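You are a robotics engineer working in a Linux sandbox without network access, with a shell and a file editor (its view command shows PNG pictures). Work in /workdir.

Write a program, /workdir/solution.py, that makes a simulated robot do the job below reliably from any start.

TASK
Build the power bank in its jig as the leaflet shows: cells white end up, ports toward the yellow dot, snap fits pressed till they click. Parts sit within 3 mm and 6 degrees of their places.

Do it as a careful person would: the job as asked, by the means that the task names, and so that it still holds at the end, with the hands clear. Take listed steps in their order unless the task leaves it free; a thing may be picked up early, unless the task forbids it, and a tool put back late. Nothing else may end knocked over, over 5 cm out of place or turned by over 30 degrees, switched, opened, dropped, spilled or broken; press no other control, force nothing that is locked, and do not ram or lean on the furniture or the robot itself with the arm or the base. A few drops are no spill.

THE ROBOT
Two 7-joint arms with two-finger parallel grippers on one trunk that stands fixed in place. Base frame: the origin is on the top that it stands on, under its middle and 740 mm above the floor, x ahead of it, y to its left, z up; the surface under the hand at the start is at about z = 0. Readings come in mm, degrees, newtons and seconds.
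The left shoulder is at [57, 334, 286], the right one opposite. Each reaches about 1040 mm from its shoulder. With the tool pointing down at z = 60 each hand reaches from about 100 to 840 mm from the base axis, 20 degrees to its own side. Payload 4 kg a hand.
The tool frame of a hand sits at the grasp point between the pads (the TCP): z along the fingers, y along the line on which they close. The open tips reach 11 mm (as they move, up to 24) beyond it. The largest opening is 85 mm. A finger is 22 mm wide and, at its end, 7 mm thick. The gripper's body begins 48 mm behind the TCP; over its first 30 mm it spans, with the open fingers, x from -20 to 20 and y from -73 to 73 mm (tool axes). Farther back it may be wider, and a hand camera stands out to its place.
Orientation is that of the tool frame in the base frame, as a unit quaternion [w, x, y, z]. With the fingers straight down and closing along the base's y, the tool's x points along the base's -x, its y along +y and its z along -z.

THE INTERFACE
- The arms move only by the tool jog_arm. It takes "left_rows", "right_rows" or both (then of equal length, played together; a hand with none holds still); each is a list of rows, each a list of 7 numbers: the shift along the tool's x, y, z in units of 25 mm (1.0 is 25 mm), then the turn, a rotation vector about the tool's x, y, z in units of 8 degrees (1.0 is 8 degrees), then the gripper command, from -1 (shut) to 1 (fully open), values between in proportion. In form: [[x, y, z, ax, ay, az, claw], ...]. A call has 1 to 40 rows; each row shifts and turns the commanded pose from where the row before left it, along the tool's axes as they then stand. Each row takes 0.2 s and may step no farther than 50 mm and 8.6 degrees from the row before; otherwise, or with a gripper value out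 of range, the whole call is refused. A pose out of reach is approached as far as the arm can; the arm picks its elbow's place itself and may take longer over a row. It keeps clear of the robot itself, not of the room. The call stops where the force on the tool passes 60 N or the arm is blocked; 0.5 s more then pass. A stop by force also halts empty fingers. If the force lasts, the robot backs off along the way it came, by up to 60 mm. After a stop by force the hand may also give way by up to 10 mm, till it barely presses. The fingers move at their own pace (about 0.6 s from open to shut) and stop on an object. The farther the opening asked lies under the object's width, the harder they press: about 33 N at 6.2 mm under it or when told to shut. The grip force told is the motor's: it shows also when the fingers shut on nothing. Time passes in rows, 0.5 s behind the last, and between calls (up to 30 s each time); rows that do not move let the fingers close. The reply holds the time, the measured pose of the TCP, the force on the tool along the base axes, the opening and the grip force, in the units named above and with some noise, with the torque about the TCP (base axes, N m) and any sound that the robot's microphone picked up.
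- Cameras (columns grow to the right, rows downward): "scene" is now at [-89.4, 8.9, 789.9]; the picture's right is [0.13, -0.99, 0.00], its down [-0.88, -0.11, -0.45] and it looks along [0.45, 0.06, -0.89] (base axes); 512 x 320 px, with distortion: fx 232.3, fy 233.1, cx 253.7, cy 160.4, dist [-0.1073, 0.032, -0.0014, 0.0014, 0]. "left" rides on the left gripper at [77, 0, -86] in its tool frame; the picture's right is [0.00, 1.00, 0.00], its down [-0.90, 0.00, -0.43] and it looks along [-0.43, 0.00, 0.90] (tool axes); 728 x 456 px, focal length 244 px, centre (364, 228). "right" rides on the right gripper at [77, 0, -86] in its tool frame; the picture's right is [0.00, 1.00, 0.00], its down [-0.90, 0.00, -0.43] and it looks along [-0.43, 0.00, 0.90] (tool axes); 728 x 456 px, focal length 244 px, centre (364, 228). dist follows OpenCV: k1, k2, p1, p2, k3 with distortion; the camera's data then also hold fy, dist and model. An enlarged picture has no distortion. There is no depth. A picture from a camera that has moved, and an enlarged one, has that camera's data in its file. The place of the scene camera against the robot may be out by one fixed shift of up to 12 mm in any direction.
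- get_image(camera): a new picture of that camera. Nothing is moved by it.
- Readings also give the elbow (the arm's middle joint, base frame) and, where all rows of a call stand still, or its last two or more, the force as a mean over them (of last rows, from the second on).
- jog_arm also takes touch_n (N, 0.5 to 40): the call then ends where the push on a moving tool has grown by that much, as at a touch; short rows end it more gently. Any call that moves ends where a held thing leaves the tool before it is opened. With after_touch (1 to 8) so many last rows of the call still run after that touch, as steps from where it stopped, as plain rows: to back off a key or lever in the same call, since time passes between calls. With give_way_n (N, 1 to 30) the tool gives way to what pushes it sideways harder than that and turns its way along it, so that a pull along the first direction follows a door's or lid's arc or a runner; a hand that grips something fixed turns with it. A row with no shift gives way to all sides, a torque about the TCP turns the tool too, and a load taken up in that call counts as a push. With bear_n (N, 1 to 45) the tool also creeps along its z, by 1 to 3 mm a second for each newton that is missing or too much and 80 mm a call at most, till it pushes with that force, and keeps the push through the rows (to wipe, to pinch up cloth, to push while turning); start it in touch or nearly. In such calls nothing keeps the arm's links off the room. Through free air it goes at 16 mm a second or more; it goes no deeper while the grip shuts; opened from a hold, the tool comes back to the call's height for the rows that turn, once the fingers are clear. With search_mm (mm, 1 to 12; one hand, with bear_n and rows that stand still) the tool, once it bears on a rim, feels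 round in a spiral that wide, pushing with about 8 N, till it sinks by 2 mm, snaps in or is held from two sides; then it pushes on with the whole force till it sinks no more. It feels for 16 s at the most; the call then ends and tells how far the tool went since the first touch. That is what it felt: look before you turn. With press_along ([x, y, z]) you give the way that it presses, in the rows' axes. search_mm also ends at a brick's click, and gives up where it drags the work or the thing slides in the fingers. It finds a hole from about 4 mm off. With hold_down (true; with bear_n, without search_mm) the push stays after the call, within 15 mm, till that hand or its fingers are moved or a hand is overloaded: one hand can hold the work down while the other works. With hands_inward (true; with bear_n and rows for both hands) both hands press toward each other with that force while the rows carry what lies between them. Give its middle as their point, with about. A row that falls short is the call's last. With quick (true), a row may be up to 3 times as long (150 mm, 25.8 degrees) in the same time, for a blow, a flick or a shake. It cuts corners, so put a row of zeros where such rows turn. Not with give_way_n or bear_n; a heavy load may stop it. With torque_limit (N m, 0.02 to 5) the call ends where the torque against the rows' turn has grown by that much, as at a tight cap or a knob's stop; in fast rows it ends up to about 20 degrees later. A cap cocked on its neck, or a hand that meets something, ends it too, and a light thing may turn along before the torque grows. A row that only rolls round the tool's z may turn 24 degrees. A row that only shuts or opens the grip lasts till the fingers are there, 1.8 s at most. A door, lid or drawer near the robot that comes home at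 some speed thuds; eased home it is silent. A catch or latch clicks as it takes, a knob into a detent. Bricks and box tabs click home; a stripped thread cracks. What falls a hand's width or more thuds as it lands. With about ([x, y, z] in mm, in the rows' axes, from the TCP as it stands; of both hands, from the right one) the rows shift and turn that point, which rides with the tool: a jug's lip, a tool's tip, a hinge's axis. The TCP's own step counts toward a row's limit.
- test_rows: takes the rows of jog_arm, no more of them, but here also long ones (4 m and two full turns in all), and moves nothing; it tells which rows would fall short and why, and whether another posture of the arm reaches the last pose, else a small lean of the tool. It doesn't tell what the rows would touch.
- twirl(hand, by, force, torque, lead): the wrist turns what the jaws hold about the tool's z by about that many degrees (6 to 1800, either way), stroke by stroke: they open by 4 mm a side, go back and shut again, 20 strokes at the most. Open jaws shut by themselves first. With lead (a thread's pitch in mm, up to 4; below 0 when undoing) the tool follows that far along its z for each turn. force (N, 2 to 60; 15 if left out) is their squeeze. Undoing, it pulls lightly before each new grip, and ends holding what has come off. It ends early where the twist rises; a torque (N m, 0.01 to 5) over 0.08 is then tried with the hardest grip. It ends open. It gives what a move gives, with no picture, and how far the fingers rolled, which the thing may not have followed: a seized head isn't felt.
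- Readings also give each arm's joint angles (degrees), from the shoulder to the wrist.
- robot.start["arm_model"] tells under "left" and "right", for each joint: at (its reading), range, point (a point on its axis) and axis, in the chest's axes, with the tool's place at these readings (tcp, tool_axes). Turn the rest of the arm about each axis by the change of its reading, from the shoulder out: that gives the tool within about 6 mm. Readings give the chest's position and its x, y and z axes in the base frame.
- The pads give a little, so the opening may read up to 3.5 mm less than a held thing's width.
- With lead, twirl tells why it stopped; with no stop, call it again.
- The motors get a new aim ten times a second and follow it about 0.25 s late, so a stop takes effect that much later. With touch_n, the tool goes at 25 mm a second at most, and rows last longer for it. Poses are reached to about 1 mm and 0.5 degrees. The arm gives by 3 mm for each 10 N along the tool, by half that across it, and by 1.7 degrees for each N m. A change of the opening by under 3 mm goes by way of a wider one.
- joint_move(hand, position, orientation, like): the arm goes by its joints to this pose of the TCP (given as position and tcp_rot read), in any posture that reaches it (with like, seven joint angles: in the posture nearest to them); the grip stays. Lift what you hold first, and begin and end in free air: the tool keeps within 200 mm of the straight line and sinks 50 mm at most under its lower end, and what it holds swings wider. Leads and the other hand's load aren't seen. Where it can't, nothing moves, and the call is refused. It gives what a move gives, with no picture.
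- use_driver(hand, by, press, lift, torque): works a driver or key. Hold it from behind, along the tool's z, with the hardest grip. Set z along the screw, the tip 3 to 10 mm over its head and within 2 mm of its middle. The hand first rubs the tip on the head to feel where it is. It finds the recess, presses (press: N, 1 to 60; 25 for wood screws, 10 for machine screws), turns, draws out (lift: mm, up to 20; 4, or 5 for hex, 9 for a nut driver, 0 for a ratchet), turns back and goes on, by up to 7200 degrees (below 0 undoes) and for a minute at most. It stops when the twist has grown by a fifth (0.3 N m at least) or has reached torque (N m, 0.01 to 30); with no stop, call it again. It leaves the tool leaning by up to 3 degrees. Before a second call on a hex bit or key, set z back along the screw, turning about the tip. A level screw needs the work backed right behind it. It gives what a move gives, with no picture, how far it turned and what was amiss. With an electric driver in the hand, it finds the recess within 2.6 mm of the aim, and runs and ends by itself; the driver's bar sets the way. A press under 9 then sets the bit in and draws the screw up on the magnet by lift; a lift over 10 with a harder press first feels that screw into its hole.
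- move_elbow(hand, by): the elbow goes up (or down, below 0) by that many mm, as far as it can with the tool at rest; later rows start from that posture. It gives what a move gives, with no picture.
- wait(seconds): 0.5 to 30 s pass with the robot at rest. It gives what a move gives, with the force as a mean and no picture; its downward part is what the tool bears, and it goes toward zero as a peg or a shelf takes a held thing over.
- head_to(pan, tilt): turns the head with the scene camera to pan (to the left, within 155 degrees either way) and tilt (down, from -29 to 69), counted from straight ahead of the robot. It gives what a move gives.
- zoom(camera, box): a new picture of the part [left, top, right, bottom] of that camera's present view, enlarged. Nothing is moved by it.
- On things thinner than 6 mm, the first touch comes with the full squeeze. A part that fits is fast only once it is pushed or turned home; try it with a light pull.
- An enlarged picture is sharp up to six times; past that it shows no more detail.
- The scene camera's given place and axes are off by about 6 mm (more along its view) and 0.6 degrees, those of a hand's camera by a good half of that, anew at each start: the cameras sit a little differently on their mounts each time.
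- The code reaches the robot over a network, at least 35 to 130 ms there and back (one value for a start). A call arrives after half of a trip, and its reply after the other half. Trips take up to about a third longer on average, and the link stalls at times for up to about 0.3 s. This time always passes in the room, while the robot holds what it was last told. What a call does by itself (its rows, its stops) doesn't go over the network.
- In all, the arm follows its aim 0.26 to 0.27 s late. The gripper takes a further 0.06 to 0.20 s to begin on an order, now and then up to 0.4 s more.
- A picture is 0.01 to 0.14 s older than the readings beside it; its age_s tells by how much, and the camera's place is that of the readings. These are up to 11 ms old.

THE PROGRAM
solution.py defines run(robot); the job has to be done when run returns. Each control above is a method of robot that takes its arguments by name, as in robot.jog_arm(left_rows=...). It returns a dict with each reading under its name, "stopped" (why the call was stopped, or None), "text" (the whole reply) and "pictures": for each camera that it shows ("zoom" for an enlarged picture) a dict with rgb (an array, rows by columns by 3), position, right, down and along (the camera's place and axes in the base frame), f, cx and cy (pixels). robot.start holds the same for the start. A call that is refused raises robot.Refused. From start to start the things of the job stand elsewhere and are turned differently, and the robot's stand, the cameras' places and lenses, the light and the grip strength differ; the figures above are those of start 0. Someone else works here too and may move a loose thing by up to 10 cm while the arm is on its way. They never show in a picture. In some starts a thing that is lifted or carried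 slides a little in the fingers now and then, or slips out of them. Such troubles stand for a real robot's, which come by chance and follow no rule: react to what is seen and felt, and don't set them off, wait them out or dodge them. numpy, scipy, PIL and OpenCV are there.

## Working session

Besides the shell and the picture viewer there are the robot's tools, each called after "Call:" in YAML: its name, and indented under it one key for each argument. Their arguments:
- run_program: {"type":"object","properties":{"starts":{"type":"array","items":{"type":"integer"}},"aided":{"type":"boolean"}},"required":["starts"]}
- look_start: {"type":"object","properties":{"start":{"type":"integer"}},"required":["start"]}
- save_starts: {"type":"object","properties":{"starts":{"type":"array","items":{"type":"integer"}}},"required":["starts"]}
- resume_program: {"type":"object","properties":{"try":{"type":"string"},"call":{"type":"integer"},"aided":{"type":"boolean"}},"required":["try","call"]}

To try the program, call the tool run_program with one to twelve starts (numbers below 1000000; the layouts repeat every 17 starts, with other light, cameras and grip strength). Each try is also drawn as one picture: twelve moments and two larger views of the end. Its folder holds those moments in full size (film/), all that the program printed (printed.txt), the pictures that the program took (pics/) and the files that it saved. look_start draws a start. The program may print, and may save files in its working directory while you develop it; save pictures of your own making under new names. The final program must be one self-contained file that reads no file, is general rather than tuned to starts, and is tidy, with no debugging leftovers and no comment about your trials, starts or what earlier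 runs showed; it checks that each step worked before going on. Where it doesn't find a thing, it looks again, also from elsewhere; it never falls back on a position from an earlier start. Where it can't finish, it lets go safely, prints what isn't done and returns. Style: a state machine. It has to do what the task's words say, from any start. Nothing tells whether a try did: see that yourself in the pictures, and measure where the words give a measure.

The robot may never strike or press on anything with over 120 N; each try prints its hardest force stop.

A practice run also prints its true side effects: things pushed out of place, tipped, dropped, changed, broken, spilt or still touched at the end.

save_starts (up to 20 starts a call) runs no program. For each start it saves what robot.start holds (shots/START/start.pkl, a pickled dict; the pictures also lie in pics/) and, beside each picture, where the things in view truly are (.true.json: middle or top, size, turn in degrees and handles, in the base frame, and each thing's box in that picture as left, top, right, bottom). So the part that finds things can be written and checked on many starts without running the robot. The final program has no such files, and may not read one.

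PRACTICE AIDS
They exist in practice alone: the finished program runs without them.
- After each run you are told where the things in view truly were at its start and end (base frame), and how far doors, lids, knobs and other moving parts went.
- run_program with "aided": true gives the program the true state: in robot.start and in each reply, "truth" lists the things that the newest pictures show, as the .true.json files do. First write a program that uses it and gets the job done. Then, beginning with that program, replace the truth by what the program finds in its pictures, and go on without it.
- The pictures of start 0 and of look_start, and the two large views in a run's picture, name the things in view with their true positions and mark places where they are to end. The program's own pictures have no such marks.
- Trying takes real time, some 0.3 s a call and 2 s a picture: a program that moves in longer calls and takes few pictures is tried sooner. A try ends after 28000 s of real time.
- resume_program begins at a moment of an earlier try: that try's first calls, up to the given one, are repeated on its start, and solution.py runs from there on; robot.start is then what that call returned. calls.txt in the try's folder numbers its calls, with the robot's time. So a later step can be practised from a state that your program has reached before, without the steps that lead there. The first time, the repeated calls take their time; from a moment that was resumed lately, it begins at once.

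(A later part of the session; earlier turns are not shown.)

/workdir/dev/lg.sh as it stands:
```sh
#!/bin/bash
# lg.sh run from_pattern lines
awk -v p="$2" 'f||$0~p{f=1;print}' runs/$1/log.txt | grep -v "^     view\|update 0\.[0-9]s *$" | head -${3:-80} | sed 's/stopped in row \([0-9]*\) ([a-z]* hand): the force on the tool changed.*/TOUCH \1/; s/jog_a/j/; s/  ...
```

Call:
run_program:
  starts: [42,44,45,46,47,48,49,50]
  aided: true

```text
start 42: the program ran to its end; ended at 845 s after 512 calls; force stops 0; side effects: none; picture: runs/021_start42/film.png
truly, at the start (base frame, mm): purple cell middle [297.0, 327.0, 33.0], turned -171.0 degrees; purple cell middle [390.0, 246.0, 33.0], turned -102.0 degrees; purple cell middle [207.0, 217.0, 33.0], turned -171.0 degrees; purple cell middle [390.0, 147.0, 33.0], turned -159.0 degrees; purple cell middle [460.0, 156.0, 37.0], turned 122.0 degrees; purple cell middle [262.0, 82.0, 33.0], turned 27.0 degrees; red cell holder middle [558.0, 346.0, 9.0], turned -33.0 degrees; white bottom cap middle [299.0, 191.0, 7.0], turned 78.0 degrees; black cell holder middle [125.0, -37.0, 13.0], turned 63.0 degrees; charge board middle [172.0, -253.0, 7.0], turned -130.0 degrees; torch reflector middle [327.0, 86.0, 6.0], turned 171.0 degrees; teal sleeve middle [447.0, -80.0, 46.0], turned -102.0 degrees; white top cap middle [528.0, -359.0, 5.0], turned 153.0 degrees; orange button middle [419.0, -225.0, 5.0], turned -54.0 degrees; yellow torch lens middle [422.0, 25.0, 5.0], turned 36.0 degrees; dust stopper middle [300.0, -346.0, 7.0], turned 74.0 degrees
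truly, at the end (base frame, mm): purple cell middle [380.0, 31.0, 60.0], turned 121.0 degrees; purple cell middle [380.0, -51.0, 60.0], turned -147.0 degrees; purple cell middle [380.0, -30.0, 60.0], turned 155.0 degrees; purple cell middle [380.0, -10.0, 60.0], turned 76.0 degrees; purple cell middle [380.0, -71.0, 60.0], turned 27.0 degrees; red cell holder middle [380.0, -20.0, 92.0], turned -90.0 degrees; white bottom cap middle [380.0, -20.0, 19.0], turned 90.0 degrees; charge board middle [380.0, -20.0, 104.0], turned -90.0 degrees; torch reflector middle [380.0, -60.0, 104.0], turned 80.0 degrees; teal sleeve middle [380.0, -20.0, 65.0], turned -90.0 degrees; white top cap middle [380.0, -20.0, 113.0], turned -90.0 degrees; orange button middle [380.0, -28.0, 118.0], turned -10.0 degrees; yellow torch lens middle [380.0, -60.0, 118.0], turned 112.0 degrees; dust stopper middle [380.0, 0.0, 119.0], turned 90.0 degrees; dust stopper middle [380.0, 22.0, 119.0], turned -90.0 degrees; board holder leaflet middle [429.0, 800.0, 133.0], turned -90.0 degrees
DETOUR: stopped in row 19 (right hand): the held thing left the tool; the commanded pose is now the measured one
The torch reflector is not where it was seen.
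The power bank is built.

start 44: the program ran to its end; ended at 1909 s after 817 calls; force stops 0; side effects: none; picture: runs/021_start44/film.png
truly, at the start (base frame, mm): purple cell middle [445.0, 245.0, 33.0], turned -130.0 degrees; purple cell middle [348.0, 35.0, 33.0], turned 136.0 degrees; purple cell middle [400.0, -27.0, 33.0], turned -146.0 degrees; purple cell middle [406.0, 44.0, 33.0], turned -80.0 degrees; purple cell middle [434.0, -204.0, 33.0], turned 137.0 degrees; purple cell middle [484.0, -215.0, 33.0], turned 21.0 degrees; red cell holder middle [216.0, 21.0, 9.0], turned 91.0 degrees; white bottom cap middle [162.0, -151.0, 7.0], turned -96.0 degrees; black cell holder middle [295.0, 219.0, 13.0], turned 96.0 degrees; charge board middle [356.0, -353.0, 7.0], turned -96.0 degrees; torch reflector middle [221.0, -294.0, 6.0], turned 52.0 degrees; teal sleeve middle [523.0, -459.0, 46.0], turned -57.0 degrees; white top cap middle [370.0, -534.0, 5.0], turned 86.0 degrees; orange button middle [487.0, -134.0, 5.0], turned -80.0 degrees; yellow torch lens middle [270.0, -277.0, 5.0], turned -5.0 degrees; dust stopper middle [209.0, -190.0, 7.0], turned 111.0 degrees
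truly, at the end (base frame, mm): purple cell middle [380.0, -160.0, 60.0], turned -108.0 degrees; purple cell middle [379.0, -139.0, 60.0], turned 61.0 degrees; purple cell middle [337.0, 70.0, 9.0], turned -14.0 degrees; purple cell middle [380.0, -200.0, 60.0], turned -36.0 degrees; purple cell middle [380.0, -180.0, 60.0], turned -156.0 degrees; purple cell middle [380.0, -222.0, 60.0], turned 89.0 degrees; red cell holder middle [216.0, 21.0, 9.0], turned 91.0 degrees; white bottom cap middle [380.0, -170.0, 19.0], turned -90.0 degrees; black cell holder middle [380.0, -170.0, 35.0], turned 90.0 degrees; charge board middle [356.0, -353.0, 7.0], turned -96.0 degrees; torch reflector middle [221.0, -294.0, 6.0], turned 52.0 degrees; teal sleeve middle [523.0, -459.0, 46.0], turned -57.0 degrees; white top cap middle [370.0, -534.0, 5.0], turned 86.0 degrees; orange button middle [487.0, -134.0, 5.0], turned -80.0 degrees; yellow torch lens middle [270.0, -277.0, 5.0], turned -5.0 degrees; dust stopper middle [209.0, -190.0, 7.0], turned 111.0 degrees
CHOOSE: the left arm has no clear way
CHOOSE: the left arm has no clear way
CHOOSE: the left arm has no clear way
CHOOSE: the left arm has no clear way
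CHOOSE: the left arm has no clear way
CHOOSE: the left arm has no clear way
CHOOSE: the left arm has no clear way
CHOOSE: the left arm has no clear way
CHOOSE: the left arm has no clear way
CHOOSE: the left arm has no clear way
CHOOSE: the left arm has no clear way
CHOOSE: the left arm has no clear way
CHOOSE: the left arm has no clear way
CHOOSE: the left arm has no clear way
CHOOSE: the left arm has no clear way
CHOOSE: the left arm has no clear way
CHOOSE: the left arm has no clear way
CHOOSE: the left arm has no clear way
CHOOSE: the left arm has no clear way
CHOOSE: the left arm has no clear way
CHOOSE: the left arm has no clear way
CHOOSE: the left arm has no clear way
CHOOSE: the left arm has no clear way
CHOOSE: the left arm has no clear way
CHOOSE: the left arm has no clear way
CHOOSE: the left arm has no clear way
CHOOSE: the left arm has no clear way
CHOOSE: the left arm has no clear way
CHOOSE: the left arm has no clear way
CHOOSE: the left arm has no clear way
CHOOSE: the left arm has no clear way
CHOOSE: the left arm has no clear way
CHOOSE: the left arm has no clear way
CHOOSE: the left arm has no clear way
CHOOSE: the left arm has no clear way
CHOOSE: the left arm has no clear way
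CHOOSE: the left arm has no clear way
CHOOSE: the left arm has no clear way
CHOOSE: the left arm has no clear way
CHOOSE: the left arm has no clear way
CHOOSE: the left arm has no clear way
CHOOSE: the left arm has no clear way
CHOOSE: the left arm has no clear way
CHOOSE: the left arm has no clear way
CHOOSE: the left arm has no clear way
CHOOSE: the left arm has no clear way
CHOOSE: the left arm has no clear way
CHOOSE: the left arm has no clear way
CHOOSE: the left arm has no clear way
CHOOSE: the left arm has no clear way
CHOOSE: the left arm has no clear way
CHOOSE: the left arm has no clear way
CHOOSE: the left arm has no clear way
CHOOSE: the left arm has no clear way
CHOOSE: the left arm has no clear way
CHOOSE: the left arm has no clear way
CHOOSE: the left arm has no clear way
CHOOSE: the left arm has no clear way
CHOOSE: the left arm has no clear way
CHOOSE: the left arm has no clear way
CHOOSE: the left arm has no clear way
CHOOSE: the left arm fell short by 143 mm and 11 degrees
CARRY: stopped in row 10 (right hand): the held thing left the tool; the commanded pose is now the measured one
dev time cap

start 45: the program crashed; ended at 271 s after 146 calls; force stops 0; side effects: pb foot is still touched; picture: runs/021_start45/film.png
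truly, at the start (base frame, mm): purple cell middle [374.0, 226.0, 33.0], turned 106.0 degrees; purple cell middle [375.0, 64.0, 33.0], turned 118.0 degrees; purple cell middle [585.0, 84.0, 33.0], turned -146.0 degrees; purple cell middle [510.0, 28.0, 33.0], turned -102.0 degrees; purple cell middle [460.0, 6.0, 37.0], turned 122.0 degrees; purple cell middle [407.0, -320.0, 33.0], turned -170.0 degrees; red cell holder middle [231.0, -168.0, 9.0], turned 55.0 degrees; white bottom cap middle [459.0, -214.0, 7.0], turned -82.0 degrees; black cell holder middle [183.0, 78.0, 13.0], turned 136.0 degrees; charge board middle [368.0, -500.0, 7.0], turned 107.0 degrees; torch reflector middle [471.0, -312.0, 6.0], turned -150.0 degrees; teal sleeve middle [478.0, -423.0, 46.0], turned -93.0 degrees; orange button middle [284.0, -537.0, 5.0], turned -56.0 degrees; yellow torch lens middle [285.0, -268.0, 5.0], turned 64.0 degrees; dust stopper middle [316.0, -393.0, 7.0], turned -49.0 degrees; dust stopper middle [272.0, -451.0, 7.0], turned -169.0 degrees
truly, at the end (base frame, mm): purple cell middle [374.0, 226.0, 33.0], turned 106.0 degrees; purple cell middle [375.0, 64.0, 33.0], turned 118.0 degrees; purple cell middle [585.0, 84.0, 33.0], turned -146.0 degrees; purple cell middle [510.0, 28.0, 33.0], turned -102.0 degrees; purple cell middle [460.0, 6.0, 37.0], turned 122.0 degrees; purple cell middle [407.0, -320.0, 33.0], turned -170.0 degrees; red cell holder middle [231.0, -168.0, 9.0], turned 55.0 degrees; white bottom cap middle [381.0, -170.0, 38.0], turned -90.0 degrees; black cell holder middle [183.0, 78.0, 13.0], turned 136.0 degrees; charge board middle [368.0, -500.0, 7.0], turned 107.0 degrees; torch reflector middle [471.0, -312.0, 6.0], turned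 -150.0 degrees; teal sleeve middle [478.0, -423.0, 46.0], turned -93.0 degrees; white top cap middle [170.0, -455.0, 5.0], turned -81.0 degrees; power bank leaflet middle [634.0, -170.0, 133.0], turned -90.0 degrees; board holder leaflet middle [429.0, 650.0, 133.0], turned -90.0 degrees; jaw block middle [190.0, 467.0, 9.0], turned -84.0 degrees
ar way
CHOOSE: the left arm has no clear way
CHOOSE: the left arm has no clear way
CHOOSE: the left arm has no clear way
CHOOSE: the left arm has no clear way
CHOOSE: the left arm has no clear way
CHOOSE: the left arm has no clear way
CHOOSE: the left arm has no clear way
CHOOSE: the left arm has no clear way
CHOOSE: the left arm has no clear way
CHOOSE: the left arm has no clear way
CHOOSE: the left arm has no clear way
CHOOSE: the left arm has no clear way
CHOOSE: the left arm has no clear way
CHOOSE: the left arm has no clear way
CHOOSE: the left arm has no clear way
CHOOSE: the left arm has no clear way
CHOOSE: the left arm has no clear way
CHOOSE: the left arm has no clear way
CHOOSE: the left arm has no clear way
CHOOSE: the left arm has no clear way
CHOOSE: the left arm has no clear way
CHOOSE: the left arm has no clear way
CHOOSE: the left arm has no clear way
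CHOOSE: the left arm has no clear way
CHOOSE: the left arm has no clear way
CHOOSE: the left arm has no clear way
CHOOSE: the left arm has no clear way
CHOOSE: the left arm has no clear way
CHOOSE: the left arm has no clear way
CHOOSE: the left arm has no clear way
CHOOSE: the left arm has no clear way
CHOOSE: the left arm has no clear way
CHOOSE: the left arm has no clear way
CHOOSE: the left arm has no clear way
CHOOSE: the left arm has no clear way
CHOOSE: the left arm has no clear way
CHOOSE: the left arm has no clear way
CHOOSE: the left arm has no clear way
CHOOSE: the left arm has no clear way
CHOOSE: the left arm has no clear way
CHOOSE: the left arm has no clear way
CHOOSE: the left arm has no clear way
CHOOSE: the left arm has no clear way
CHOOSE: the left arm has no clear way
CHOOSE: the left arm fell short by 149 mm and 11 degrees
Traceback (most recent call last):
  File "solution.py", line 2251, in run
    try: Builder(robot).run()
         ~~~~~~~~~~~~~~~~~~^^
  File "solution.py", line 1736, in run
    state = getattr(self, state.value)()
  File "solution.py", line 2239, in new
    r = old(self); g = self.grasp
  File "solution.py", line 2061, in insert
    tool = self.seat @ inv(self.held)
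           ~~~~~~~~~~^~~~~~~~~~~~~~~~
ValueError: matmul: Input operand 0 does not have enough dimensions (has 0, gufunc core with signature (n?,k),(k,m?)->(n?,m?) requires 1)

start 46: the program ran to its end; ended at 884 s after 567 calls; force stops 0; side effects: none; picture: runs/021_start46/film.png
truly, at the start (base frame, mm): purple cell middle [360.0, 337.0, 37.0], turned -90.0 degrees; purple cell middle [441.0, 309.0, 33.0], turned 130.0 degrees; purple cell middle [360.0, 272.0, 37.0], turned 16.0 degrees; purple cell middle [360.0, 239.0, 37.0], turned 69.0 degrees; purple cell middle [360.0, 206.0, 37.0], turned 122.0 degrees; purple cell middle [193.0, 83.0, 33.0], turned -88.0 degrees; red cell holder middle [20.0, 172.0, 9.0], turned -101.0 degrees; white bottom cap middle [228.0, 293.0, 7.0], turned 107.0 degrees; black cell holder middle [142.0, 235.0, 13.0], turned 102.0 degrees; charge board middle [300.0, 32.0, 19.0], turned -2.0 degrees; torch reflector middle [158.0, -88.0, 6.0], turned -27.0 degrees; teal sleeve middle [401.0, 33.0, 46.0], turned 97.0 degrees; white top cap middle [334.0, -150.0, 5.0], turned 0.0 degrees; yellow torch lens middle [114.0, 8.0, 5.0], turned 29.0 degrees; dust stopper middle [322.0, -303.0, 7.0], turned 9.0 degrees; power bank leaflet middle [534.0, 30.0, 133.0], turned -90.0 degrees
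truly, at the end (base frame, mm): purple cell middle [280.0, 20.0, 60.0], turned -157.0 degrees; purple cell middle [280.0, 0.0, 60.0], turned 62.0 degrees; purple cell middle [280.0, 81.0, 60.0], turned -51.0 degrees; purple cell middle [280.0, 41.0, 60.0], turned 69.0 degrees; purple cell middle [280.0, 61.0, 60.0], turned 77.0 degrees; white bottom cap middle [280.0, 30.0, 19.0], turned 90.0 degrees; charge board middle [280.0, 30.0, 104.0], turned -90.0 degrees; teal sleeve middle [280.0, 30.0, 65.0], turned 90.0 degrees; white top cap middle [280.0, 30.0, 114.0], turned -90.0 degrees; orange button middle [280.0, 22.0, 119.0], turned -163.0 degrees; yellow torch lens middle [280.0, -10.0, 120.0], turned 97.0 degrees; dust stopper middle [280.0, 50.0, 120.0], turned 90.0 degrees; dust stopper middle [280.0, 72.0, 120.0], turned 90.0 degrees; board holder leaflet middle [329.0, 850.0, 133.0], turned -90.0 degrees
TAKE: the fingers did not shut on the top cap
CARRY: DEV drop
CARRY: DEV drop
The power bank is built.

start 47: the program crashed; ended at 756 s after 421 calls; force stops 0; side effects: pb top is still touched; picture: runs/021_start47/film.png
truly, at the start (base frame, mm): purple cell middle [276.0, 351.0, 33.0], turned 97.0 degrees; purple cell middle [460.0, 404.0, 37.0], turned -37.0 degrees; purple cell middle [208.0, 376.0, 33.0], turned -62.0 degrees; purple cell middle [391.0, 235.0, 33.0], turned 157.0 degrees; purple cell middle [302.0, 228.0, 33.0], turned 74.0 degrees; purple cell middle [490.0, 120.0, 33.0], turned 121.0 degrees; red cell holder middle [222.0, 70.0, 9.0], turned -85.0 degrees; white bottom cap middle [544.0, 554.0, 7.0], turned -163.0 degrees; black cell holder middle [173.0, 277.0, 13.0], turned -81.0 degrees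; charge board middle [355.0, -276.0, 17.0], turned 19.0 degrees; torch reflector middle [502.0, -136.0, 6.0], turned -167.0 degrees; teal sleeve middle [437.0, -96.0, 46.0], turned -74.0 degrees; white top cap middle [355.0, -287.0, 5.0], turned 149.0 degrees; orange button middle [356.0, -178.0, 5.0], turned -8.0 degrees; dust stopper middle [432.0, 108.0, 7.0], turned -53.0 degrees; dust stopper middle [309.0, 60.0, 7.0], turned -61.0 degrees
truly, at the end (base frame, mm): purple cell middle [380.0, 160.0, 60.0], turned 28.0 degrees; purple cell middle [380.0, 99.0, 60.0], turned -127.0 degrees; purple cell middle [380.0, 120.0, 60.0], turned 112.0 degrees; purple cell middle [380.0, 141.0, 60.0], turned 29.0 degrees; purple cell middle [380.0, 79.0, 60.0], turned 76.0 degrees; red cell holder middle [380.0, 130.0, 92.0], turned -90.0 degrees; white bottom cap middle [380.0, 130.0, 19.0], turned 90.0 degrees; charge board middle [380.0, 130.0, 104.0], turned -90.0 degrees; torch reflector middle [380.0, 90.0, 104.0], turned 81.0 degrees; teal sleeve middle [380.0, 130.0, 65.0], turned -90.0 degrees; white top cap middle [380.0, 130.0, 131.0], turned -90.0 degrees; orange button middle [356.0, -178.0, 5.0], turned -8.0 degrees; yellow torch lens middle [142.0, 76.0, 5.0], turned -7.0 degrees; dust stopper middle [489.0, 75.0, 7.0], turned -121.0 degrees; dust stopper middle [309.0, 60.0, 7.0], turned -61.0 degrees; power bank leaflet middle [634.0, 130.0, 133.0], turned -90.0 degrees
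CARRY: DEV drop
CARRY: DEV drop
Traceback (most recent call last):
  File "solution.py", line 2251, in run
    try: Builder(robot).run()
         ~~~~~~~~~~~~~~~~~~^^
  File "solution.py", line 1736, in run
    state = getattr(self, state.value)()
  File "solution.py", line 2239, in new
    r = old(self); g = self.grasp
  File "solution.py", line 2061, in insert
    tool = self.seat @ inv(self.held)
           ~~~~~~~~~~^~~~~~~~~~~~~~~~
ValueError: matmul: Input operand 0 does not have enough dimensions (has 0, gufunc core with signature (n?,k),(k,m?)->(n?,m?) requires 1)

start 48: the program crashed; ended at 737 s after 673 calls; force stops 0; side effects: pb reflector is still touched; picture: runs/021_start48/film.png
truly, at the start (base frame, mm): purple cell middle [217.0, 170.0, 33.0], turned 131.0 degrees; purple cell middle [508.0, 158.0, 33.0], turned 19.0 degrees; purple cell middle [581.0, 122.0, 33.0], turned 19.0 degrees; purple cell middle [153.0, 20.0, 33.0], turned -55.0 degrees; purple cell middle [460.0, 56.0, 37.0], turned 122.0 degrees; purple cell middle [305.0, -186.0, 33.0], turned 24.0 degrees; red cell holder middle [307.0, 193.0, 9.0], turned -135.0 degrees; white bottom cap middle [202.0, -94.0, 7.0], turned 19.0 degrees; black cell holder middle [221.0, 70.0, 13.0], turned -177.0 degrees; charge board middle [333.0, -363.0, 13.0], turned -91.0 degrees; torch reflector middle [443.0, -208.0, 6.0], turned -55.0 degrees; teal sleeve middle [381.0, -531.0, 46.0], turned 118.0 degrees; white top cap middle [462.0, -376.0, 5.0], turned -70.0 degrees; yellow torch lens middle [420.0, -260.0, 5.0], turned 127.0 degrees; dust stopper middle [474.0, -286.0, 7.0], turned 116.0 degrees; power bank leaflet middle [618.0, -125.0, 133.0], turned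 -92.0 degrees
truly, at the end (base frame, mm): purple cell middle [380.0, -68.0, 60.0], turned 108.0 degrees; purple cell middle [380.0, -171.0, 60.0], turned -26.0 degrees; purple cell middle [380.0, -89.0, 60.0], turned 19.0 degrees; purple cell middle [380.0, -151.0, 60.0], turned -55.0 degrees; purple cell middle [380.0, -130.0, 60.0], turned 77.0 degrees; purple cell middle [380.0, -110.0, 60.0], turned 70.0 degrees; red cell holder middle [380.0, -120.0, 92.0], turned -90.0 degrees; white bottom cap middle [380.0, -120.0, 19.0], turned 90.0 degrees; black cell holder middle [380.0, -120.0, 35.0], turned 90.0 degrees; charge board middle [380.0, -120.0, 104.0], turned -90.0 degrees; torch reflector middle [379.0, -160.0, 123.0], turned 35.0 degrees; teal sleeve middle [381.0, -531.0, 46.0], turned 118.0 degrees; white top cap middle [462.0, -376.0, 5.0], turned -70.0 degrees; yellow torch lens middle [420.0, -260.0, 5.0], turned 127.0 degrees; dust stopper middle [474.0, -286.0, 7.0], turned 116.0 degrees; dust stopper middle [172.0, -35.0, 7.0], turned -17.0 degrees
Traceback (most recent call last):
  File "solution.py", line 2251, in run
    try: Builder(robot).run()
         ~~~~~~~~~~~~~~~~~~^^
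  File "solution.py", line 1736, in run
    state = getattr(self, state.value)()
  File "solution.py", line 2239, in new
    r = old(self); g = self.grasp
  File "solution.py", line 2061, in insert
    tool = self.seat @ inv(self.held)
           ~~~~~~~~~~^~~~~~~~~~~~~~~~
ValueError: matmul: Input operand 0 does not have enough dimensions (has 0, gufunc core with signature (n?,k),(k,m?)->(n?,m?) requires 1)

start 49: the program ran to its end; ended at 946 s after 564 calls; force stops 0; side effects: none; picture: runs/021_start49/film.png
truly, at the start (base frame, mm): purple cell middle [497.0, 408.0, 33.0], turned -154.0 degrees; purple cell middle [654.0, 289.0, 33.0], turned -150.0 degrees; purple cell middle [294.0, 211.0, 33.0], turned 24.0 degrees; purple cell middle [508.0, 244.0, 33.0], turned -51.0 degrees; purple cell middle [430.0, 107.0, 33.0], turned 176.0 degrees; purple cell middle [473.0, 89.0, 33.0], turned -106.0 degrees; red cell holder middle [317.0, 293.0, 9.0], turned -179.0 degrees; white bottom cap middle [98.0, 52.0, 7.0], turned 109.0 degrees; black cell holder middle [297.0, 75.0, 13.0], turned -60.0 degrees; charge board middle [447.0, -59.0, 17.0], turned -143.0 degrees; teal sleeve middle [454.0, -313.0, 46.0], turned 146.0 degrees; white top cap middle [443.0, -70.0, 5.0], turned -89.0 degrees; orange button middle [559.0, -220.0, 5.0], turned -35.0 degrees; dust stopper middle [416.0, -168.0, 7.0], turned -142.0 degrees; dust stopper middle [405.0, 161.0, 7.0], turned -6.0 degrees; power bank leaflet middle [634.0, 30.0, 133.0], turned -90.0 degrees
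truly, at the end (base frame, mm): purple cell middle [380.0, 20.0, 60.0], turned 117.0 degrees; purple cell middle [380.0, 81.0, 60.0], turned 166.0 degrees; purple cell middle [380.0, 40.0, 60.0], turned -95.0 degrees; purple cell middle [380.0, -1.0, 60.0], turned -162.0 degrees; purple cell middle [380.0, -21.0, 60.0], turned -37.0 degrees; red cell holder middle [380.0, 30.0, 92.0], turned 90.0 degrees; white bottom cap middle [380.0, 30.0, 19.0], turned 90.0 degrees; black cell holder middle [380.0, 30.0, 35.0], turned -90.0 degrees; charge board middle [380.0, 30.0, 104.0], turned -90.0 degrees; teal sleeve middle [380.0, 30.0, 65.0], turned -90.0 degrees; white top cap middle [380.0, 30.0, 113.0], turned -90.0 degrees; orange button middle [380.0, 22.0, 118.0], turned -34.0 degrees; yellow torch lens middle [380.0, -10.0, 118.0], turned 176.0 degrees; dust stopper middle [380.0, 72.0, 119.0], turned -90.0 degrees; dust stopper middle [380.0, 50.0, 119.0], turned 90.0 degrees; board holder leaflet middle [429.0, 850.0, 133.0], turned -90.0 degrees
INSERT: the bottom cap stops 3.0 mm short of its seat
CARRY: DEV drop
CARRY: DEV drop
CARRY: DEV drop
The power bank is built.

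start 50: the program ran to its end; ended at 1094 s after 516 calls; force stops 0; side effects: none; picture: runs/021_start50/film.png
truly, at the start (base frame, mm): purple cell middle [402.0, 325.0, 33.0], turned -124.0 degrees; purple cell middle [511.0, 340.0, 33.0], turned 13.0 degrees; purple cell middle [274.0, 245.0, 33.0], turned 51.0 degrees; purple cell middle [460.0, 239.0, 37.0], turned 69.0 degrees; purple cell middle [322.0, 26.0, 33.0], turned -8.0 degrees; purple cell middle [428.0, -92.0, 33.0], turned 131.0 degrees; red cell holder middle [389.0, 210.0, 9.0], turned 70.0 degrees; white bottom cap middle [211.0, 336.0, 7.0], turned 174.0 degrees; black cell holder middle [134.0, 136.0, 13.0], turned -109.0 degrees; charge board middle [354.0, -401.0, 17.0], turned -168.0 degrees; torch reflector middle [457.0, 36.0, 6.0], turned -99.0 degrees; teal sleeve middle [400.0, -207.0, 46.0], turned -149.0 degrees; white top cap middle [375.0, -391.0, 5.0], turned -146.0 degrees; power bank leaflet middle [629.0, 45.0, 133.0], turned -89.0 degrees
truly, at the end (base frame, mm): purple cell middle [402.0, 325.0, 33.0], turned -124.0 degrees; purple cell middle [540.0, 450.0, 33.0], turned 43.0 degrees; purple cell middle [274.0, 245.0, 33.0], turned 51.0 degrees; purple cell middle [460.0, 239.0, 37.0], turned 69.0 degrees; purple cell middle [214.0, 50.0, 33.0], turned 22.0 degrees; purple cell middle [428.0, -92.0, 33.0], turned 131.0 degrees; red cell holder middle [389.0, 210.0, 9.0], turned 70.0 degrees; white bottom cap middle [570.0, 350.0, 7.0], turned -1.0 degrees; black cell holder middle [134.0, 136.0, 13.0], turned -109.0 degrees; charge board middle [354.0, -401.0, 17.0], turned -168.0 degrees; torch reflector middle [457.0, 36.0, 6.0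], turned -99.0 degrees; teal sleeve middle [400.0, -207.0, 46.0], turned -149.0 degrees; white top cap middle [375.0, -391.0, 5.0], turned -146.0 degrees; board holder leaflet middle [429.0, 850.0, 133.0], turned -90.0 degrees; jaw block middle [190.0, 667.0, 9.0], turned -84.0 degrees
CARRY: DEV drop
INSERT: the bottom cap stops 5.6 mm short of its seat
INSERT: the bottom cap stops 5.3 mm short of its seat
CARRY: stopped in row 8 (left hand): the held thing left the tool; the commanded pose is now the measured one
The bottom cap is not where it was seen.
INSERT: the bottom cap stops 20.2 mm short of its seat
INSERT: the bottom cap stops 20.1 mm short of its seat
INSERT: the bottom cap stops 6.1 mm short of its seat
CARRY: stopped in row 5 (left hand): the held thing left the tool; the commanded pose is now the measured one
TAKE: the fingers did not shut on the bottom cap
INSERT: the bottom cap stops 2.8 mm short of its seat
INSERT: the bottom cap stops 3.0 mm short of its seat
INSERT: the bottom cap stops 2.6 mm short of its seat
Not built in: bottom cap, black cell holder, cell, cell, cell, cell, cell, cell, red cell holder, charge board, torch reflector, sleeve, top cap, torch lens, button, dust stopper, dust stopper.
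```

```bash
cd /workdir && dev/lg.sh 021_start45 "calibrate" 60 260 | grep -v "^ +\|^ -" | head -24; echo; grep -n "DEV DROP" -A12 runs/021_start47/log.txt | tail -14 | cut -c1-260
```

```text
 calibrate [ 380.37 -169.84 0. ] 89.9972810765072 [array([-0.42, 0.26, 1.96, -0.32, 0.07, -0.21]), array([-0.41, -1.99, 0.43, -0.41, -0.12, -0.16])] (4, 0.20102525068970276) 15.9s
 update 3.1s 
 update 6.5s 
 update 15.3s 
 update 21.6s 
CHOOSE bottom cap@17 t=75
 PRINT CHOOSE: the left arm has no clear way
 #42 101.8 l j n=2 {'t': 8} [441.2 267.5 371.5] w 85.3 F [-0.7 -0.2 0.1] 
CHOOSE bottom cap@17 t=102
 PRINT CHOOSE: the left arm has no clear way
 #43 103.7 l j n=2 {'t': 8} [441. 267.5 374.7] w 85.3 F [-0.1 0. -0.1] 
CHOOSE bottom cap@17 t=104
 PRINT CHOOSE: the left arm has no clear way
 #44 105.6 l j n=2 {'t': 8} [440.9 267.6 379.1] w 85.3 F [ 0.5 0.2 -0.2] 
CHOOSE bottom cap@17 t=106
 PRINT CHOOSE: the left arm has no clear way
 #45 107.7 l j n=2 {'t': 8} [440.6 267.7 385.7] w 85.3 F [ 0.7 0.7 -0.2] 
CHOOSE bottom cap@17 t=108
 PRINT CHOOSE: the left arm has no clear way
 #46 109.6 l j n=2 {'t': 8} [440.8 267.5 391.1] w 85.3 F [0.2 0.6 0.3] 
CHOOSE bottom cap@17 t=110
 PRINT CHOOSE: the left arm has no clear way
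 #47 111.4 l j n=2 {'t': 8} [439.5 267.6 395.5] w 85.3 F [-0.6 0.1 0.7] 
CHOOSE bottom cap@17 t=111

--
573:DEV DROP top cap ('x', 85, 85)
574-     #419 754.9 r jog_a n=25  [379.9 130.3 153.5] w 27.8 F [-0.4  0.8  0.4]   ('E', [241.0, -114.0, 600.0], [51.0, 42.0, -7.0, 75.0, 5.0, 64.0, 31.0])
575-     view 68
576-   truly off [-0.4  -0.62  0.21] from grip [ 0.26 -0.12  0.3 ] tilt 0
577-   held case 53 top cap moved [0.67 0.5  0.09] [-0.   -0.12  0.14] support 0.93 n 249 2.7s
578-INSERT top cap@5 t=756 real=1364 cpu=194
579-Traceback (most recent call last):
580-  File "solution.py", line 2251, in run
581-    try: Builder(robot).run()
582-         ~~~~~~~~~~~~~~~~~~^^
583-  File "solution.py", line 1736, in run
584-    state = getattr(self, state.value)()
585-  File "solution.py", line 2239, in new
```

```bash
cd /workdir && dev/lg.sh 021_start50 "DEV DROP" 175 190 | grep -v " j n=[12] \|joint"
```

```text
DEV DROP bottom cap 0.8
 #79 171.9 l j n=22 [380.4 23.4 178.4] w 42.2 F [ 1.6 1. -0.1] HEARD thud ('E', [245.0, 108.0, 591.0], [51.0, 43.0, -8.0, 75.0, 21.0, 89.0, 27.0])
 #80 173.2 l j n=3 [380.4 24.7 204.5] w 42.2 F [-0.2 -0.5 -0.9] 
 PRINT CARRY: DEV drop
 #83 177.3 l j n=3 [380.1 24.3 230.4] w 36.6 F [-0.2 -0.3 0. ] 
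INSPECT bottom cap@17 t=177
 #85 179.8 l j n=7 [334.9 31.3 148.6] w 42.0 F [ 0.4 0.9 -1.2] ('E', [203.0, 226.0, 667.0], [38.0, 25.0, -13.0, 108.0, 8.0, 48.0, 36.0])
 #90 183.9 l j n=5 [379.5 30.8 96.8] w 42.0 F [-0.4 -0.1 -0.3] 
 measure case 8 bottom cap [380.1 30. 19. ] yaw 90.0 tilt 0.0 lvl 12.0 s 1.00 -> bottom cap [388.8 40. 20. ] yaw 50.4 tilt 179.1 lvl 12.3 s 0.24 18.0s TRUE [321.0, 34.0, 13.0] yaw 136.0 tilt
SEARCH bottom cap@17 t=185
 #94 194.9 l j n=7 [379.2 101.1 200.2] w 42.0 F [ 0.1 -0.2 -0.8] ('E', [186.0, 282.0, 685.0], [24.0, 19.0, -14.0, 106.0, 5.0, 56.0, 49.0])
 update 12.9s 
 + bottom cap [320.3 33.2 7. ] yaw 135.0 s 0.98 TRUE [321.0, 34.0, 13.0] yaw 136.0 tilt 171
 + dust stopper [265.5 42.2 7. ] yaw 84.0 s 0.74 
 - dust stopper [277. 53. 7.] yaw 76.0 s 0.70
CHOOSE bottom cap@17 t=196
 #98 207.7 l j n=17 [419.1 504.1 339.9] w 42.0 F [-0.8 -0.9 -0.3] ('E', [138.0, 368.0, 699.0], [-22.0, 12.0, 6.0, 87.0, -2.0, 81.0, 118.0])
 #100 213.5 r j n=22 [386.1 29.5 93.6] w 39.6 F [ 0.4 0.8 -0.2] ('E', [381.0, -252.0, 549.0], [14.0, 52.0, -14.0, 90.0, -35.0, 62.0, 133.0])
 grasp right bottom cap [320.3 33.2 7. ] yaw 135.0 s 0.98 tool [308.32 45.22 26.1 ] yaw -45 lean 45 open 40 w 28.0 detours 0 cost 132
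EXAMINE bottom cap@17 t=214
 update 8.8s 
 #103 224.0 r j n=3 [331.4 21.4 57.4] w 39.6 F [-0.1 -0.1 -0.2] 
 measure case 11 bottom cap [320.3 33.2 7. ] yaw 135.0 s 0.98 -> bottom cap [319.7 35.9 18.7] yaw 136.3 tilt 9.3 lvl 1.1 s 0.71 5.9s TRUE [321.0, 34.0, 13.0] yaw 136.0 tilt 171
 measure case 12 dust stopper [265.5 42.2 7. ] yaw 84.0 s 0.74 -> dust stopper [263.7 43.7 4.6] yaw -86.4 tilt 90.0 lvl 0.0 s 0.81 1.8s TRUE [264.0, 43.0, 5.0] yaw 94.0 tilt 90
CHOOSE bottom cap@17 t=225
 #107 236.3 r j n=11 [360.5 63.6 142.7] w 39.6 F [0. 1.2 0.6] ('E', [173.0, -104.0, 622.0], [65.0, 36.0, 11.0, 88.0, 2.0, 59.0, 80.0])
 grasp right bottom cap [319.7 35.9 18.7] yaw 136.3 tilt 9.3 lvl 1.1 s 0.80 tool [339.41 17.81 41.51] yaw -44 lean -9 open 40 w 28.0 detours 0 cost 37
EXAMINE bottom cap@17 t=236
 update 10.6s 
 + dust stopper [202.8 -53.8 7. ] yaw 152.0 s 0.81 
 - dust stopper [202.8 -55.5 7. ] yaw 144.0 s 0.70
 #110 248.1 r j n=3 [333.4 23.5 94.3] w 39.6 F [ 0.1 -0.5 0.8] 
 measure case 14 bottom cap [319.7 35.9 18.7] yaw 136.3 tilt 9.3 lvl 1.1 s 0.80 -> bottom cap [320.5 35.1 19.3] yaw 136.4 tilt 8.3 lvl 2.8 s 0.72 6.0s TRUE [321.0, 34.0, 13.0] yaw 136.0 tilt
 measure case 15 dust stopper [263.7 43.7 4.6] yaw -86.4 tilt 90.0 lvl 0.0 s 0.74 -> dust stopper [263.9 43.5 4.6] yaw -85.7 tilt 90.0 lvl 0.0 s 0.88 2.7s TRUE [264.0, 43.0, 5.0] yaw 94.0 ti
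 grasp right bottom cap [320.5 35.1 19.3] yaw 136.4 tilt 8.3 lvl 2.8 s 0.80 tool [340.69 16.97 41.5 ] yaw -44 lean -8 open 40 w 28.0 detours 0 cost -0
TAKE bottom cap@17 t=249
 #115 261.4 r j n=8 {'t': 5} [340.4 16.7 39.7] w 39.6 F [-0.2 -0.5 0.2] 
 #117 264.1 r j n=3 {'t': 8} [340.1 17.2 54.5] w 28.1 F [ 0.2 -0.1 -0.7] 
CARRY bottom cap@17 t=264
 #119 267.0 r j n=10 [380.7 0.9 56.9] w 28.1 F [ 0.1 -0.3 1. ] ('E', [215.0, -108.0, 608.0], [56.0, 40.0, 16.0, 103.0, -16.0, 40.0, 59.0])
 truly off [-0.15 0.45 5.86] from grip [0.49 0.52 7.58] tilt 179
 held case 16 bottom cap moved [ 0.65 -0.13 1.35] [-0. -0.7 0.39] support 0.55 n 232 1.5s
 goal [380.08 30.03 12. ] tool z 36.84
INSERT bottom cap@17 t=268
 #124 272.8 r j n=3 {'t': 4} [380.3 -0.7 44.3] w 28.1 F [-0.8 -0.4 -0.7] 
 #125 274.3 r j n=10 {'t': 3} [380.3 -0.7 42.5] w 28.1 F [0.3 0.3 0.9] TOUCH 4
 #126 276.7 r j n=9 {'bear_n': 7} [380.3 -0.6 42.5] w 28.1 F [-0.1 0.3 5.7] 
 #128 294.9 r j n=6 {'bear_n': 8, 'search_mm': 3} [377.1 -1.7 42.3] w 28.1 F [ 2.7 -1.2 7.4] 
 PRINT INSERT: the bottom cap stops 5.6 mm short of its seat
 #130 297.4 r j n=4 {'t': 8} [377.3 -1.7 57.1] w 27.3 F [-0.9 -0.1 0.7] 
CARRY bottom cap@17 t=297
 #132 299.2 r j n=5 [379.8 -0.5 57.7] w 27.3 F [-0.2 -0.8 -0.1] 
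 truly off [-0.96 0.53 5.59] from grip [-0.89 0.38 5.88] tilt 180
 held case 17 bottom cap moved [ 0.07 -0.06 0.25] [-0. -0.08 -0.17] support 0.51 n 228 1.4s
 goal [380.08 30.03 12. ] tool z 37.09
INSERT bottom cap@17 t=300
 #136 304.0 r j n=3 {'t': 4} [379.8 -0.7 44.4] w 27.3 F [-0.6 0.7 -0.5] 
 #137 305.3 r j n=10 {'t': 3} [380.1 -0.7 42.3] w 27.3 F [ 0.4 -0.7 0. ] TOUCH 3
 #138 307.6 r j n=8 {'bear_n': 7} [380.3 -0.5 42.3] w 27.3 F [-0.4 0.1 6.6] 
 #140 325.8 r j n=6 {'bear_n': 8, 'search_mm': 3} [377.3 -1.2 42.3] w 27.3 F [ 1.4 -1.5 8.8] 
 PRINT INSERT: the bottom cap stops 5.3 mm short of its seat
 #142 328.0 r j n=3 {'t': 8} [377. -1.4 57.1] w 27.3 F [ 0.2 -0.1 0.5] 
CARRY bottom cap@17 t=328
DETOUR bottom cap@17 t=328
 #144 332.4 r j n=16 [ 513.8 -290.9 42.6] w 27.3 F [ 0. -0.6 0.4] ('E', [324.0, -255.0, 604.0], [16.0, 40.0, 18.0, 106.0, -21.0, 36.0, 44.0])
 #145 335.2 r j n=16 {'t': 2} [ 513.5 -290.2 30.7] w 27.3 F [-0.6 0.1 0.4] TOUCH 11
 #147 337.9 r j n=4 [ 513. -291. 63.7] w 37.6 F [0. 0.2 0.2] 
CHOOSE bottom cap@17 t=338
 #149 340.7 r j n=6 [ 536. -329.5 127.8] w 40.3 F [-0.2 -0.5 -0.1] 
 grasp right bottom cap [ 540. -275. 7.] yaw 30.0 s 0.80 tool [ 514.02 -290. 25.29] yaw -150 lean -0 open 40 w 28.0 detours 0 cost -29
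EXAMINE bottom cap@17 t=341
 update 2.8s 
 #152 344.6 r j n=3 [ 514.1 -291.4 77.9] w 40.3 F [ 0.6 0.1 -0.5] 
 measure case 19 bottom cap [ 540. -275. 7.] yaw 30.0 s 0.80 -> bottom cap [ 539.8 -275.1 7. ] yaw 30.1 tilt 180.0 lvl 0.0 s 0.59 6.0s TRUE [540.0, -275.0, 7.0] yaw 30.0 tilt 180
 grasp right bottom cap [ 539.8 -275.1 7. ] yaw 30.1 tilt 180.0 lvl 0.0 s 0.80 tool [ 513.86 -290.16 24.48] yaw -150 lean -0 open 40 w 28.1 detours 3 cost 569
TAKE bottom cap@17 t=346
 #158 355.5 r j n=7 {'t': 5} [ 513.1 -290.3 24.2] w 40.3 F [ 0.4 -0.4 0.1] 
 #160 358.2 r j n=3 {'t': 8} [ 513. -289.5 37.8] w 27.5 F [-0.8 -0.6 -1. ] 
CARRY bottom cap@17 t=358
HAND_OVER bottom cap@17 t=358
 #162 359.9 l j n=3 [419. 503.6 339.9] w 48.0 F [ 0.3 -0.3 -0.3] 
 #164 364.9 r j n=20 [454.7 -17. 263.2] w 27.5 F [-0.2 0.2 -0.1] ('E', [367.0, -566.0, 448.0], [-36.0, 68.0, -58.0, 116.0, -68.0, 41.0, 126.0])
 #165 367.5 r move_ n=0 [455. -17.3 263.5] w 27.5 F [-0.5 -0.3 0. ] ('E', [374.0, -360.0, 567.0], [-4.0, 48.0, -6.0, 117.0, -89.0, 86.0, 135.0])
 truly off [ 0.22 0.47 -1. ] from grip [0.34 0.35 1.17] tilt 90
 held case 20 bottom cap moved [ 0.14 -0.12 1.84] [ 0. -0.62 -0.02] support 0.89 n 102 1.4s
 #169 374.4 l j n=17 [486.3 87.6 315.4] w 48.0 F [ 0.8 -0.5 0.4] ('E', [336.0, 430.0, 585.0], [-19.0, 44.0, -14.0, 109.0, -78.0, 86.0, 122.0])
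 #172 378.6 l j n=8 {'t': 5} [485.2 17.2 315.8] w 48.0 F [ 0.5 -0.3 -0.5] 
 #175 382.9 r j n=5 [454.6 -97.2 262.5] w 36.2 F [-0.8 -0.6 -0.4] 
 #177 387.0 r j n=16 [ 418.8 -503.4 340.8] w 36.2 F [ 1. -0.3 -0.2] ('E', [145.0, -352.0, 698.0], [-12.0, 12.0, 18.0, 87.0, -4.0, 82.0, 120.0])
CARRY bottom cap@17 t=387
DETOUR bottom cap@17 t=387
 #179 393.2 l j n=24 [544.1 476.5 43.1] w 27.6 F [0.6 0.3 0.4] ('E', [373.0, 318.0, 569.0], [3.0, 48.0, 34.0, 94.0, -34.0, 48.0, 44.0])
 #180 396.9 l j n=18 {'t': 2} [545.1 474.6 24. ] w 27.6 F [ 0. -0.4 0.4] TOUCH 15
 #182 399.6 l j n=4 [544.3 474.5 59.9] w 37.7 F [ 0. -0.6 0. ] 
CHOOSE bottom cap@17 t=400
 #184 402.4 l j n=6 [514. 429.1 127.5] w 40.3 F [-0.4 1.1 0.8] 
 grasp left bottom cap [515. 475. 7.] lvl 0.0 s 0.80 tool [515. 475. 25.29] yaw -180 lean -0 open 40 w 28.0 detours 0 cost -8
EXAMINE bottom cap@17 t=402
 update 1.3s 
 #187 406.1 l j n=3 [514.7 474.2 77.2] w 40.3 F [-0.6 0.1 -0.4] 
 measure case 22 bottom cap [515. 475. 7.] lvl 0.0 s 0.80 -> bottom cap [515.5 474.2 7. ] yaw 0.3 s 0.86 6.0s TRUE [515.0, 474.0, 7.0] yaw 0.0 tilt 0
 grasp left bottom cap [515.5 474.2 7. ] yaw 0.3 s 0.86 tool [515.5 474.22 25.29] yaw -180 lean -0 open 40 w 28.0 detours 0 cost -52
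TAKE bottom cap@17 t=407
 #193 417.8 l j n=7 {'t': 5} [514.9 474.7 24.9] w 40.3 F [-0.7 0.4 0.1] 
 #195 420.5 l j n=3 {'t': 8} [515.2 474.1 39.8] w 27.3 F [ 0. -0.6 0.4] 
CARRY bottom cap@17 t=420
 #197 423.1 l j n=20 [477.5 344.6 118.9] w 0.1 F [-0.1 -2.5 -0.6] HEARD thud stopped in row 8 (left hand): the held thing left the tool; the commanded pose is now the measured one ('E', [266
 PRINT CARRY: stopped in row 8 (left hand): the held thing left the tool; the commanded pose is now the measured one
 #199 426.0 l j n=4 [477.9 348.5 158.5] w 36.9 F [ 0.5 -1.1 0.1] 
SEARCH bottom cap@17 t=426
 #201 429.6 l j n=13 [478. 421.9 200.2] w 36.9 F [ 0.1 0.2 -0.1] ('E', [227.0, 334.0, 672.0], [0.0, 23.0, 17.0, 100.0, -7.0, 59.0, 109.0])
 update 1.6s 
 + bottom cap [488.4 383.3 7. ] yaw 174.0 s 0.95 TRUE [487.0, 382.0, 7.0] yaw -7.0 tilt 159 
CHOOSE bottom cap@17 t=432
 #206 436.8 l j n=8 [419.9 502.7 340.8] w 36.9 F [-0.8 0.4 -0.3] ('E', [145.0, 350.0, 699.0], [-10.0, 12.0, 20.0, 87.0, -4.0, 82.0, 121.0])
 #208 444.9 r j n=30 [ 35.8 192.1 127.6] w 40.6 F [0.1 0.2 0.3] ('E', [75.0, -63.0, 616.0], [88.0, 39.0, -8.0, 85.0, 6.0, 56.0, -81.0])
 grasp right bottom cap [ 20.6 140.2 7. ] yaw 16.5 s 0.72 tool [ 49.38 148.7 25.29] yaw -164 lean -0 open 40 w 28.0 detours 0 cost 70
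EXAMINE bottom cap@17 t=445
 - bottom cap [ 20.6 140.2 7. ] yaw 16.5 s 0.72
 PRINT The bottom cap is not where it was seen.
 update 2.0s 
CHOOSE bottom cap@17 t=449
 #215 459.0 r j n=30 [ 418.8 -505.3 340.7] w 40.6 F [ 0.2 -0.1 0.4] ('E', [149.0, -350.0, 695.0], [-9.0, 12.0, 22.0, 87.0, -4.0, 82.0, 121.0])
 #217 463.5 l j n=18 [483.1 337.5 127.1] w 40.0 F [0.6 0.2 0.4] ('E', [265.0, 270.0, 651.0], [18.0, 30.0, 27.0, 107.0, -18.0, 48.0, 24.0])
 grasp left bottom cap [488.4 383.3 7. ] yaw 174.0 s 0.95 tool [488.4 383.32 25.29] yaw -186 lean -0 open 40 w 28.0 detours 0 cost 1096
EXAMINE bottom cap@17 t=464
 update 2.2s 
 + cell [456.3 235.3 33. ] lvl 0.0 s 0.78 
 - cell [459.2 241.9 33. ] lvl 0.0 s 0.62
 #220 467.9 l j n=3 [488.5 383.5 77.5] w 40.0 F [0.1 0.8 0.5] 
 measure case 27 bottom cap [488.4 383.3 7. ] yaw 174.0 s 0.95 -> bottom cap [486.9 383. 7. ] yaw 173.3 s 0.66 9.0s TRUE [487.0, 382.0, 7.0] yaw -7.0 tilt 159
 measure case 28 cell [510.4 340.2 33. ] lvl 0.0 s 0.91 -> cell [511.6 339.9 33. ] lvl 0.0 s 0.94 0.8s TRUE [511.0, 340.0, 33.0] yaw 13.0 tilt 0
CHOOSE bottom cap@17 t=469
 #224 480.4 l j n=8 [494.7 297.7 180.9] w 29.9 F [ 0.3 0.2 -0.2] ('E', [234.0, 271.0, 663.0], [21.0, 26.0, 24.0, 100.0, -12.0, 56.0, 30.0])
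 grasp left cell [511.6 339.9 33. ] lvl 0.0 s 0.91 tool [511.58 339.87 54.33] yaw -202 lean -0 open 30 w 18.3 detours 1 cost -15
EXAMINE bottom cap@17 t=480
 #227 483.4 l j n=3 [511.1 338.8 127.7] w 29.9 F [ 0.3 0.2 -0.1] 
 measure case 30 cell [511.6 339.9 33. ] lvl 0.0 s 0.91 -> cell [511.6 340.1 33. ] lvl 0.0 s 0.96 1.1s TRUE [511.0, 340.0, 33.0] yaw 13.0 tilt 0
 grasp left cell [511.6 340.1 33. ] lvl 0.0 s 0.96 tool [511.62 340.08 54.33] yaw -202 lean -0 open 30 w 18.3 detours 1 cost -58
TAKE bottom cap@17 t=486
 #234 494.7 l j n=15 {'t': 5} [511.3 340.9 53.6] w 29.9 F [-0.7 -0.1 -0.1] 
```

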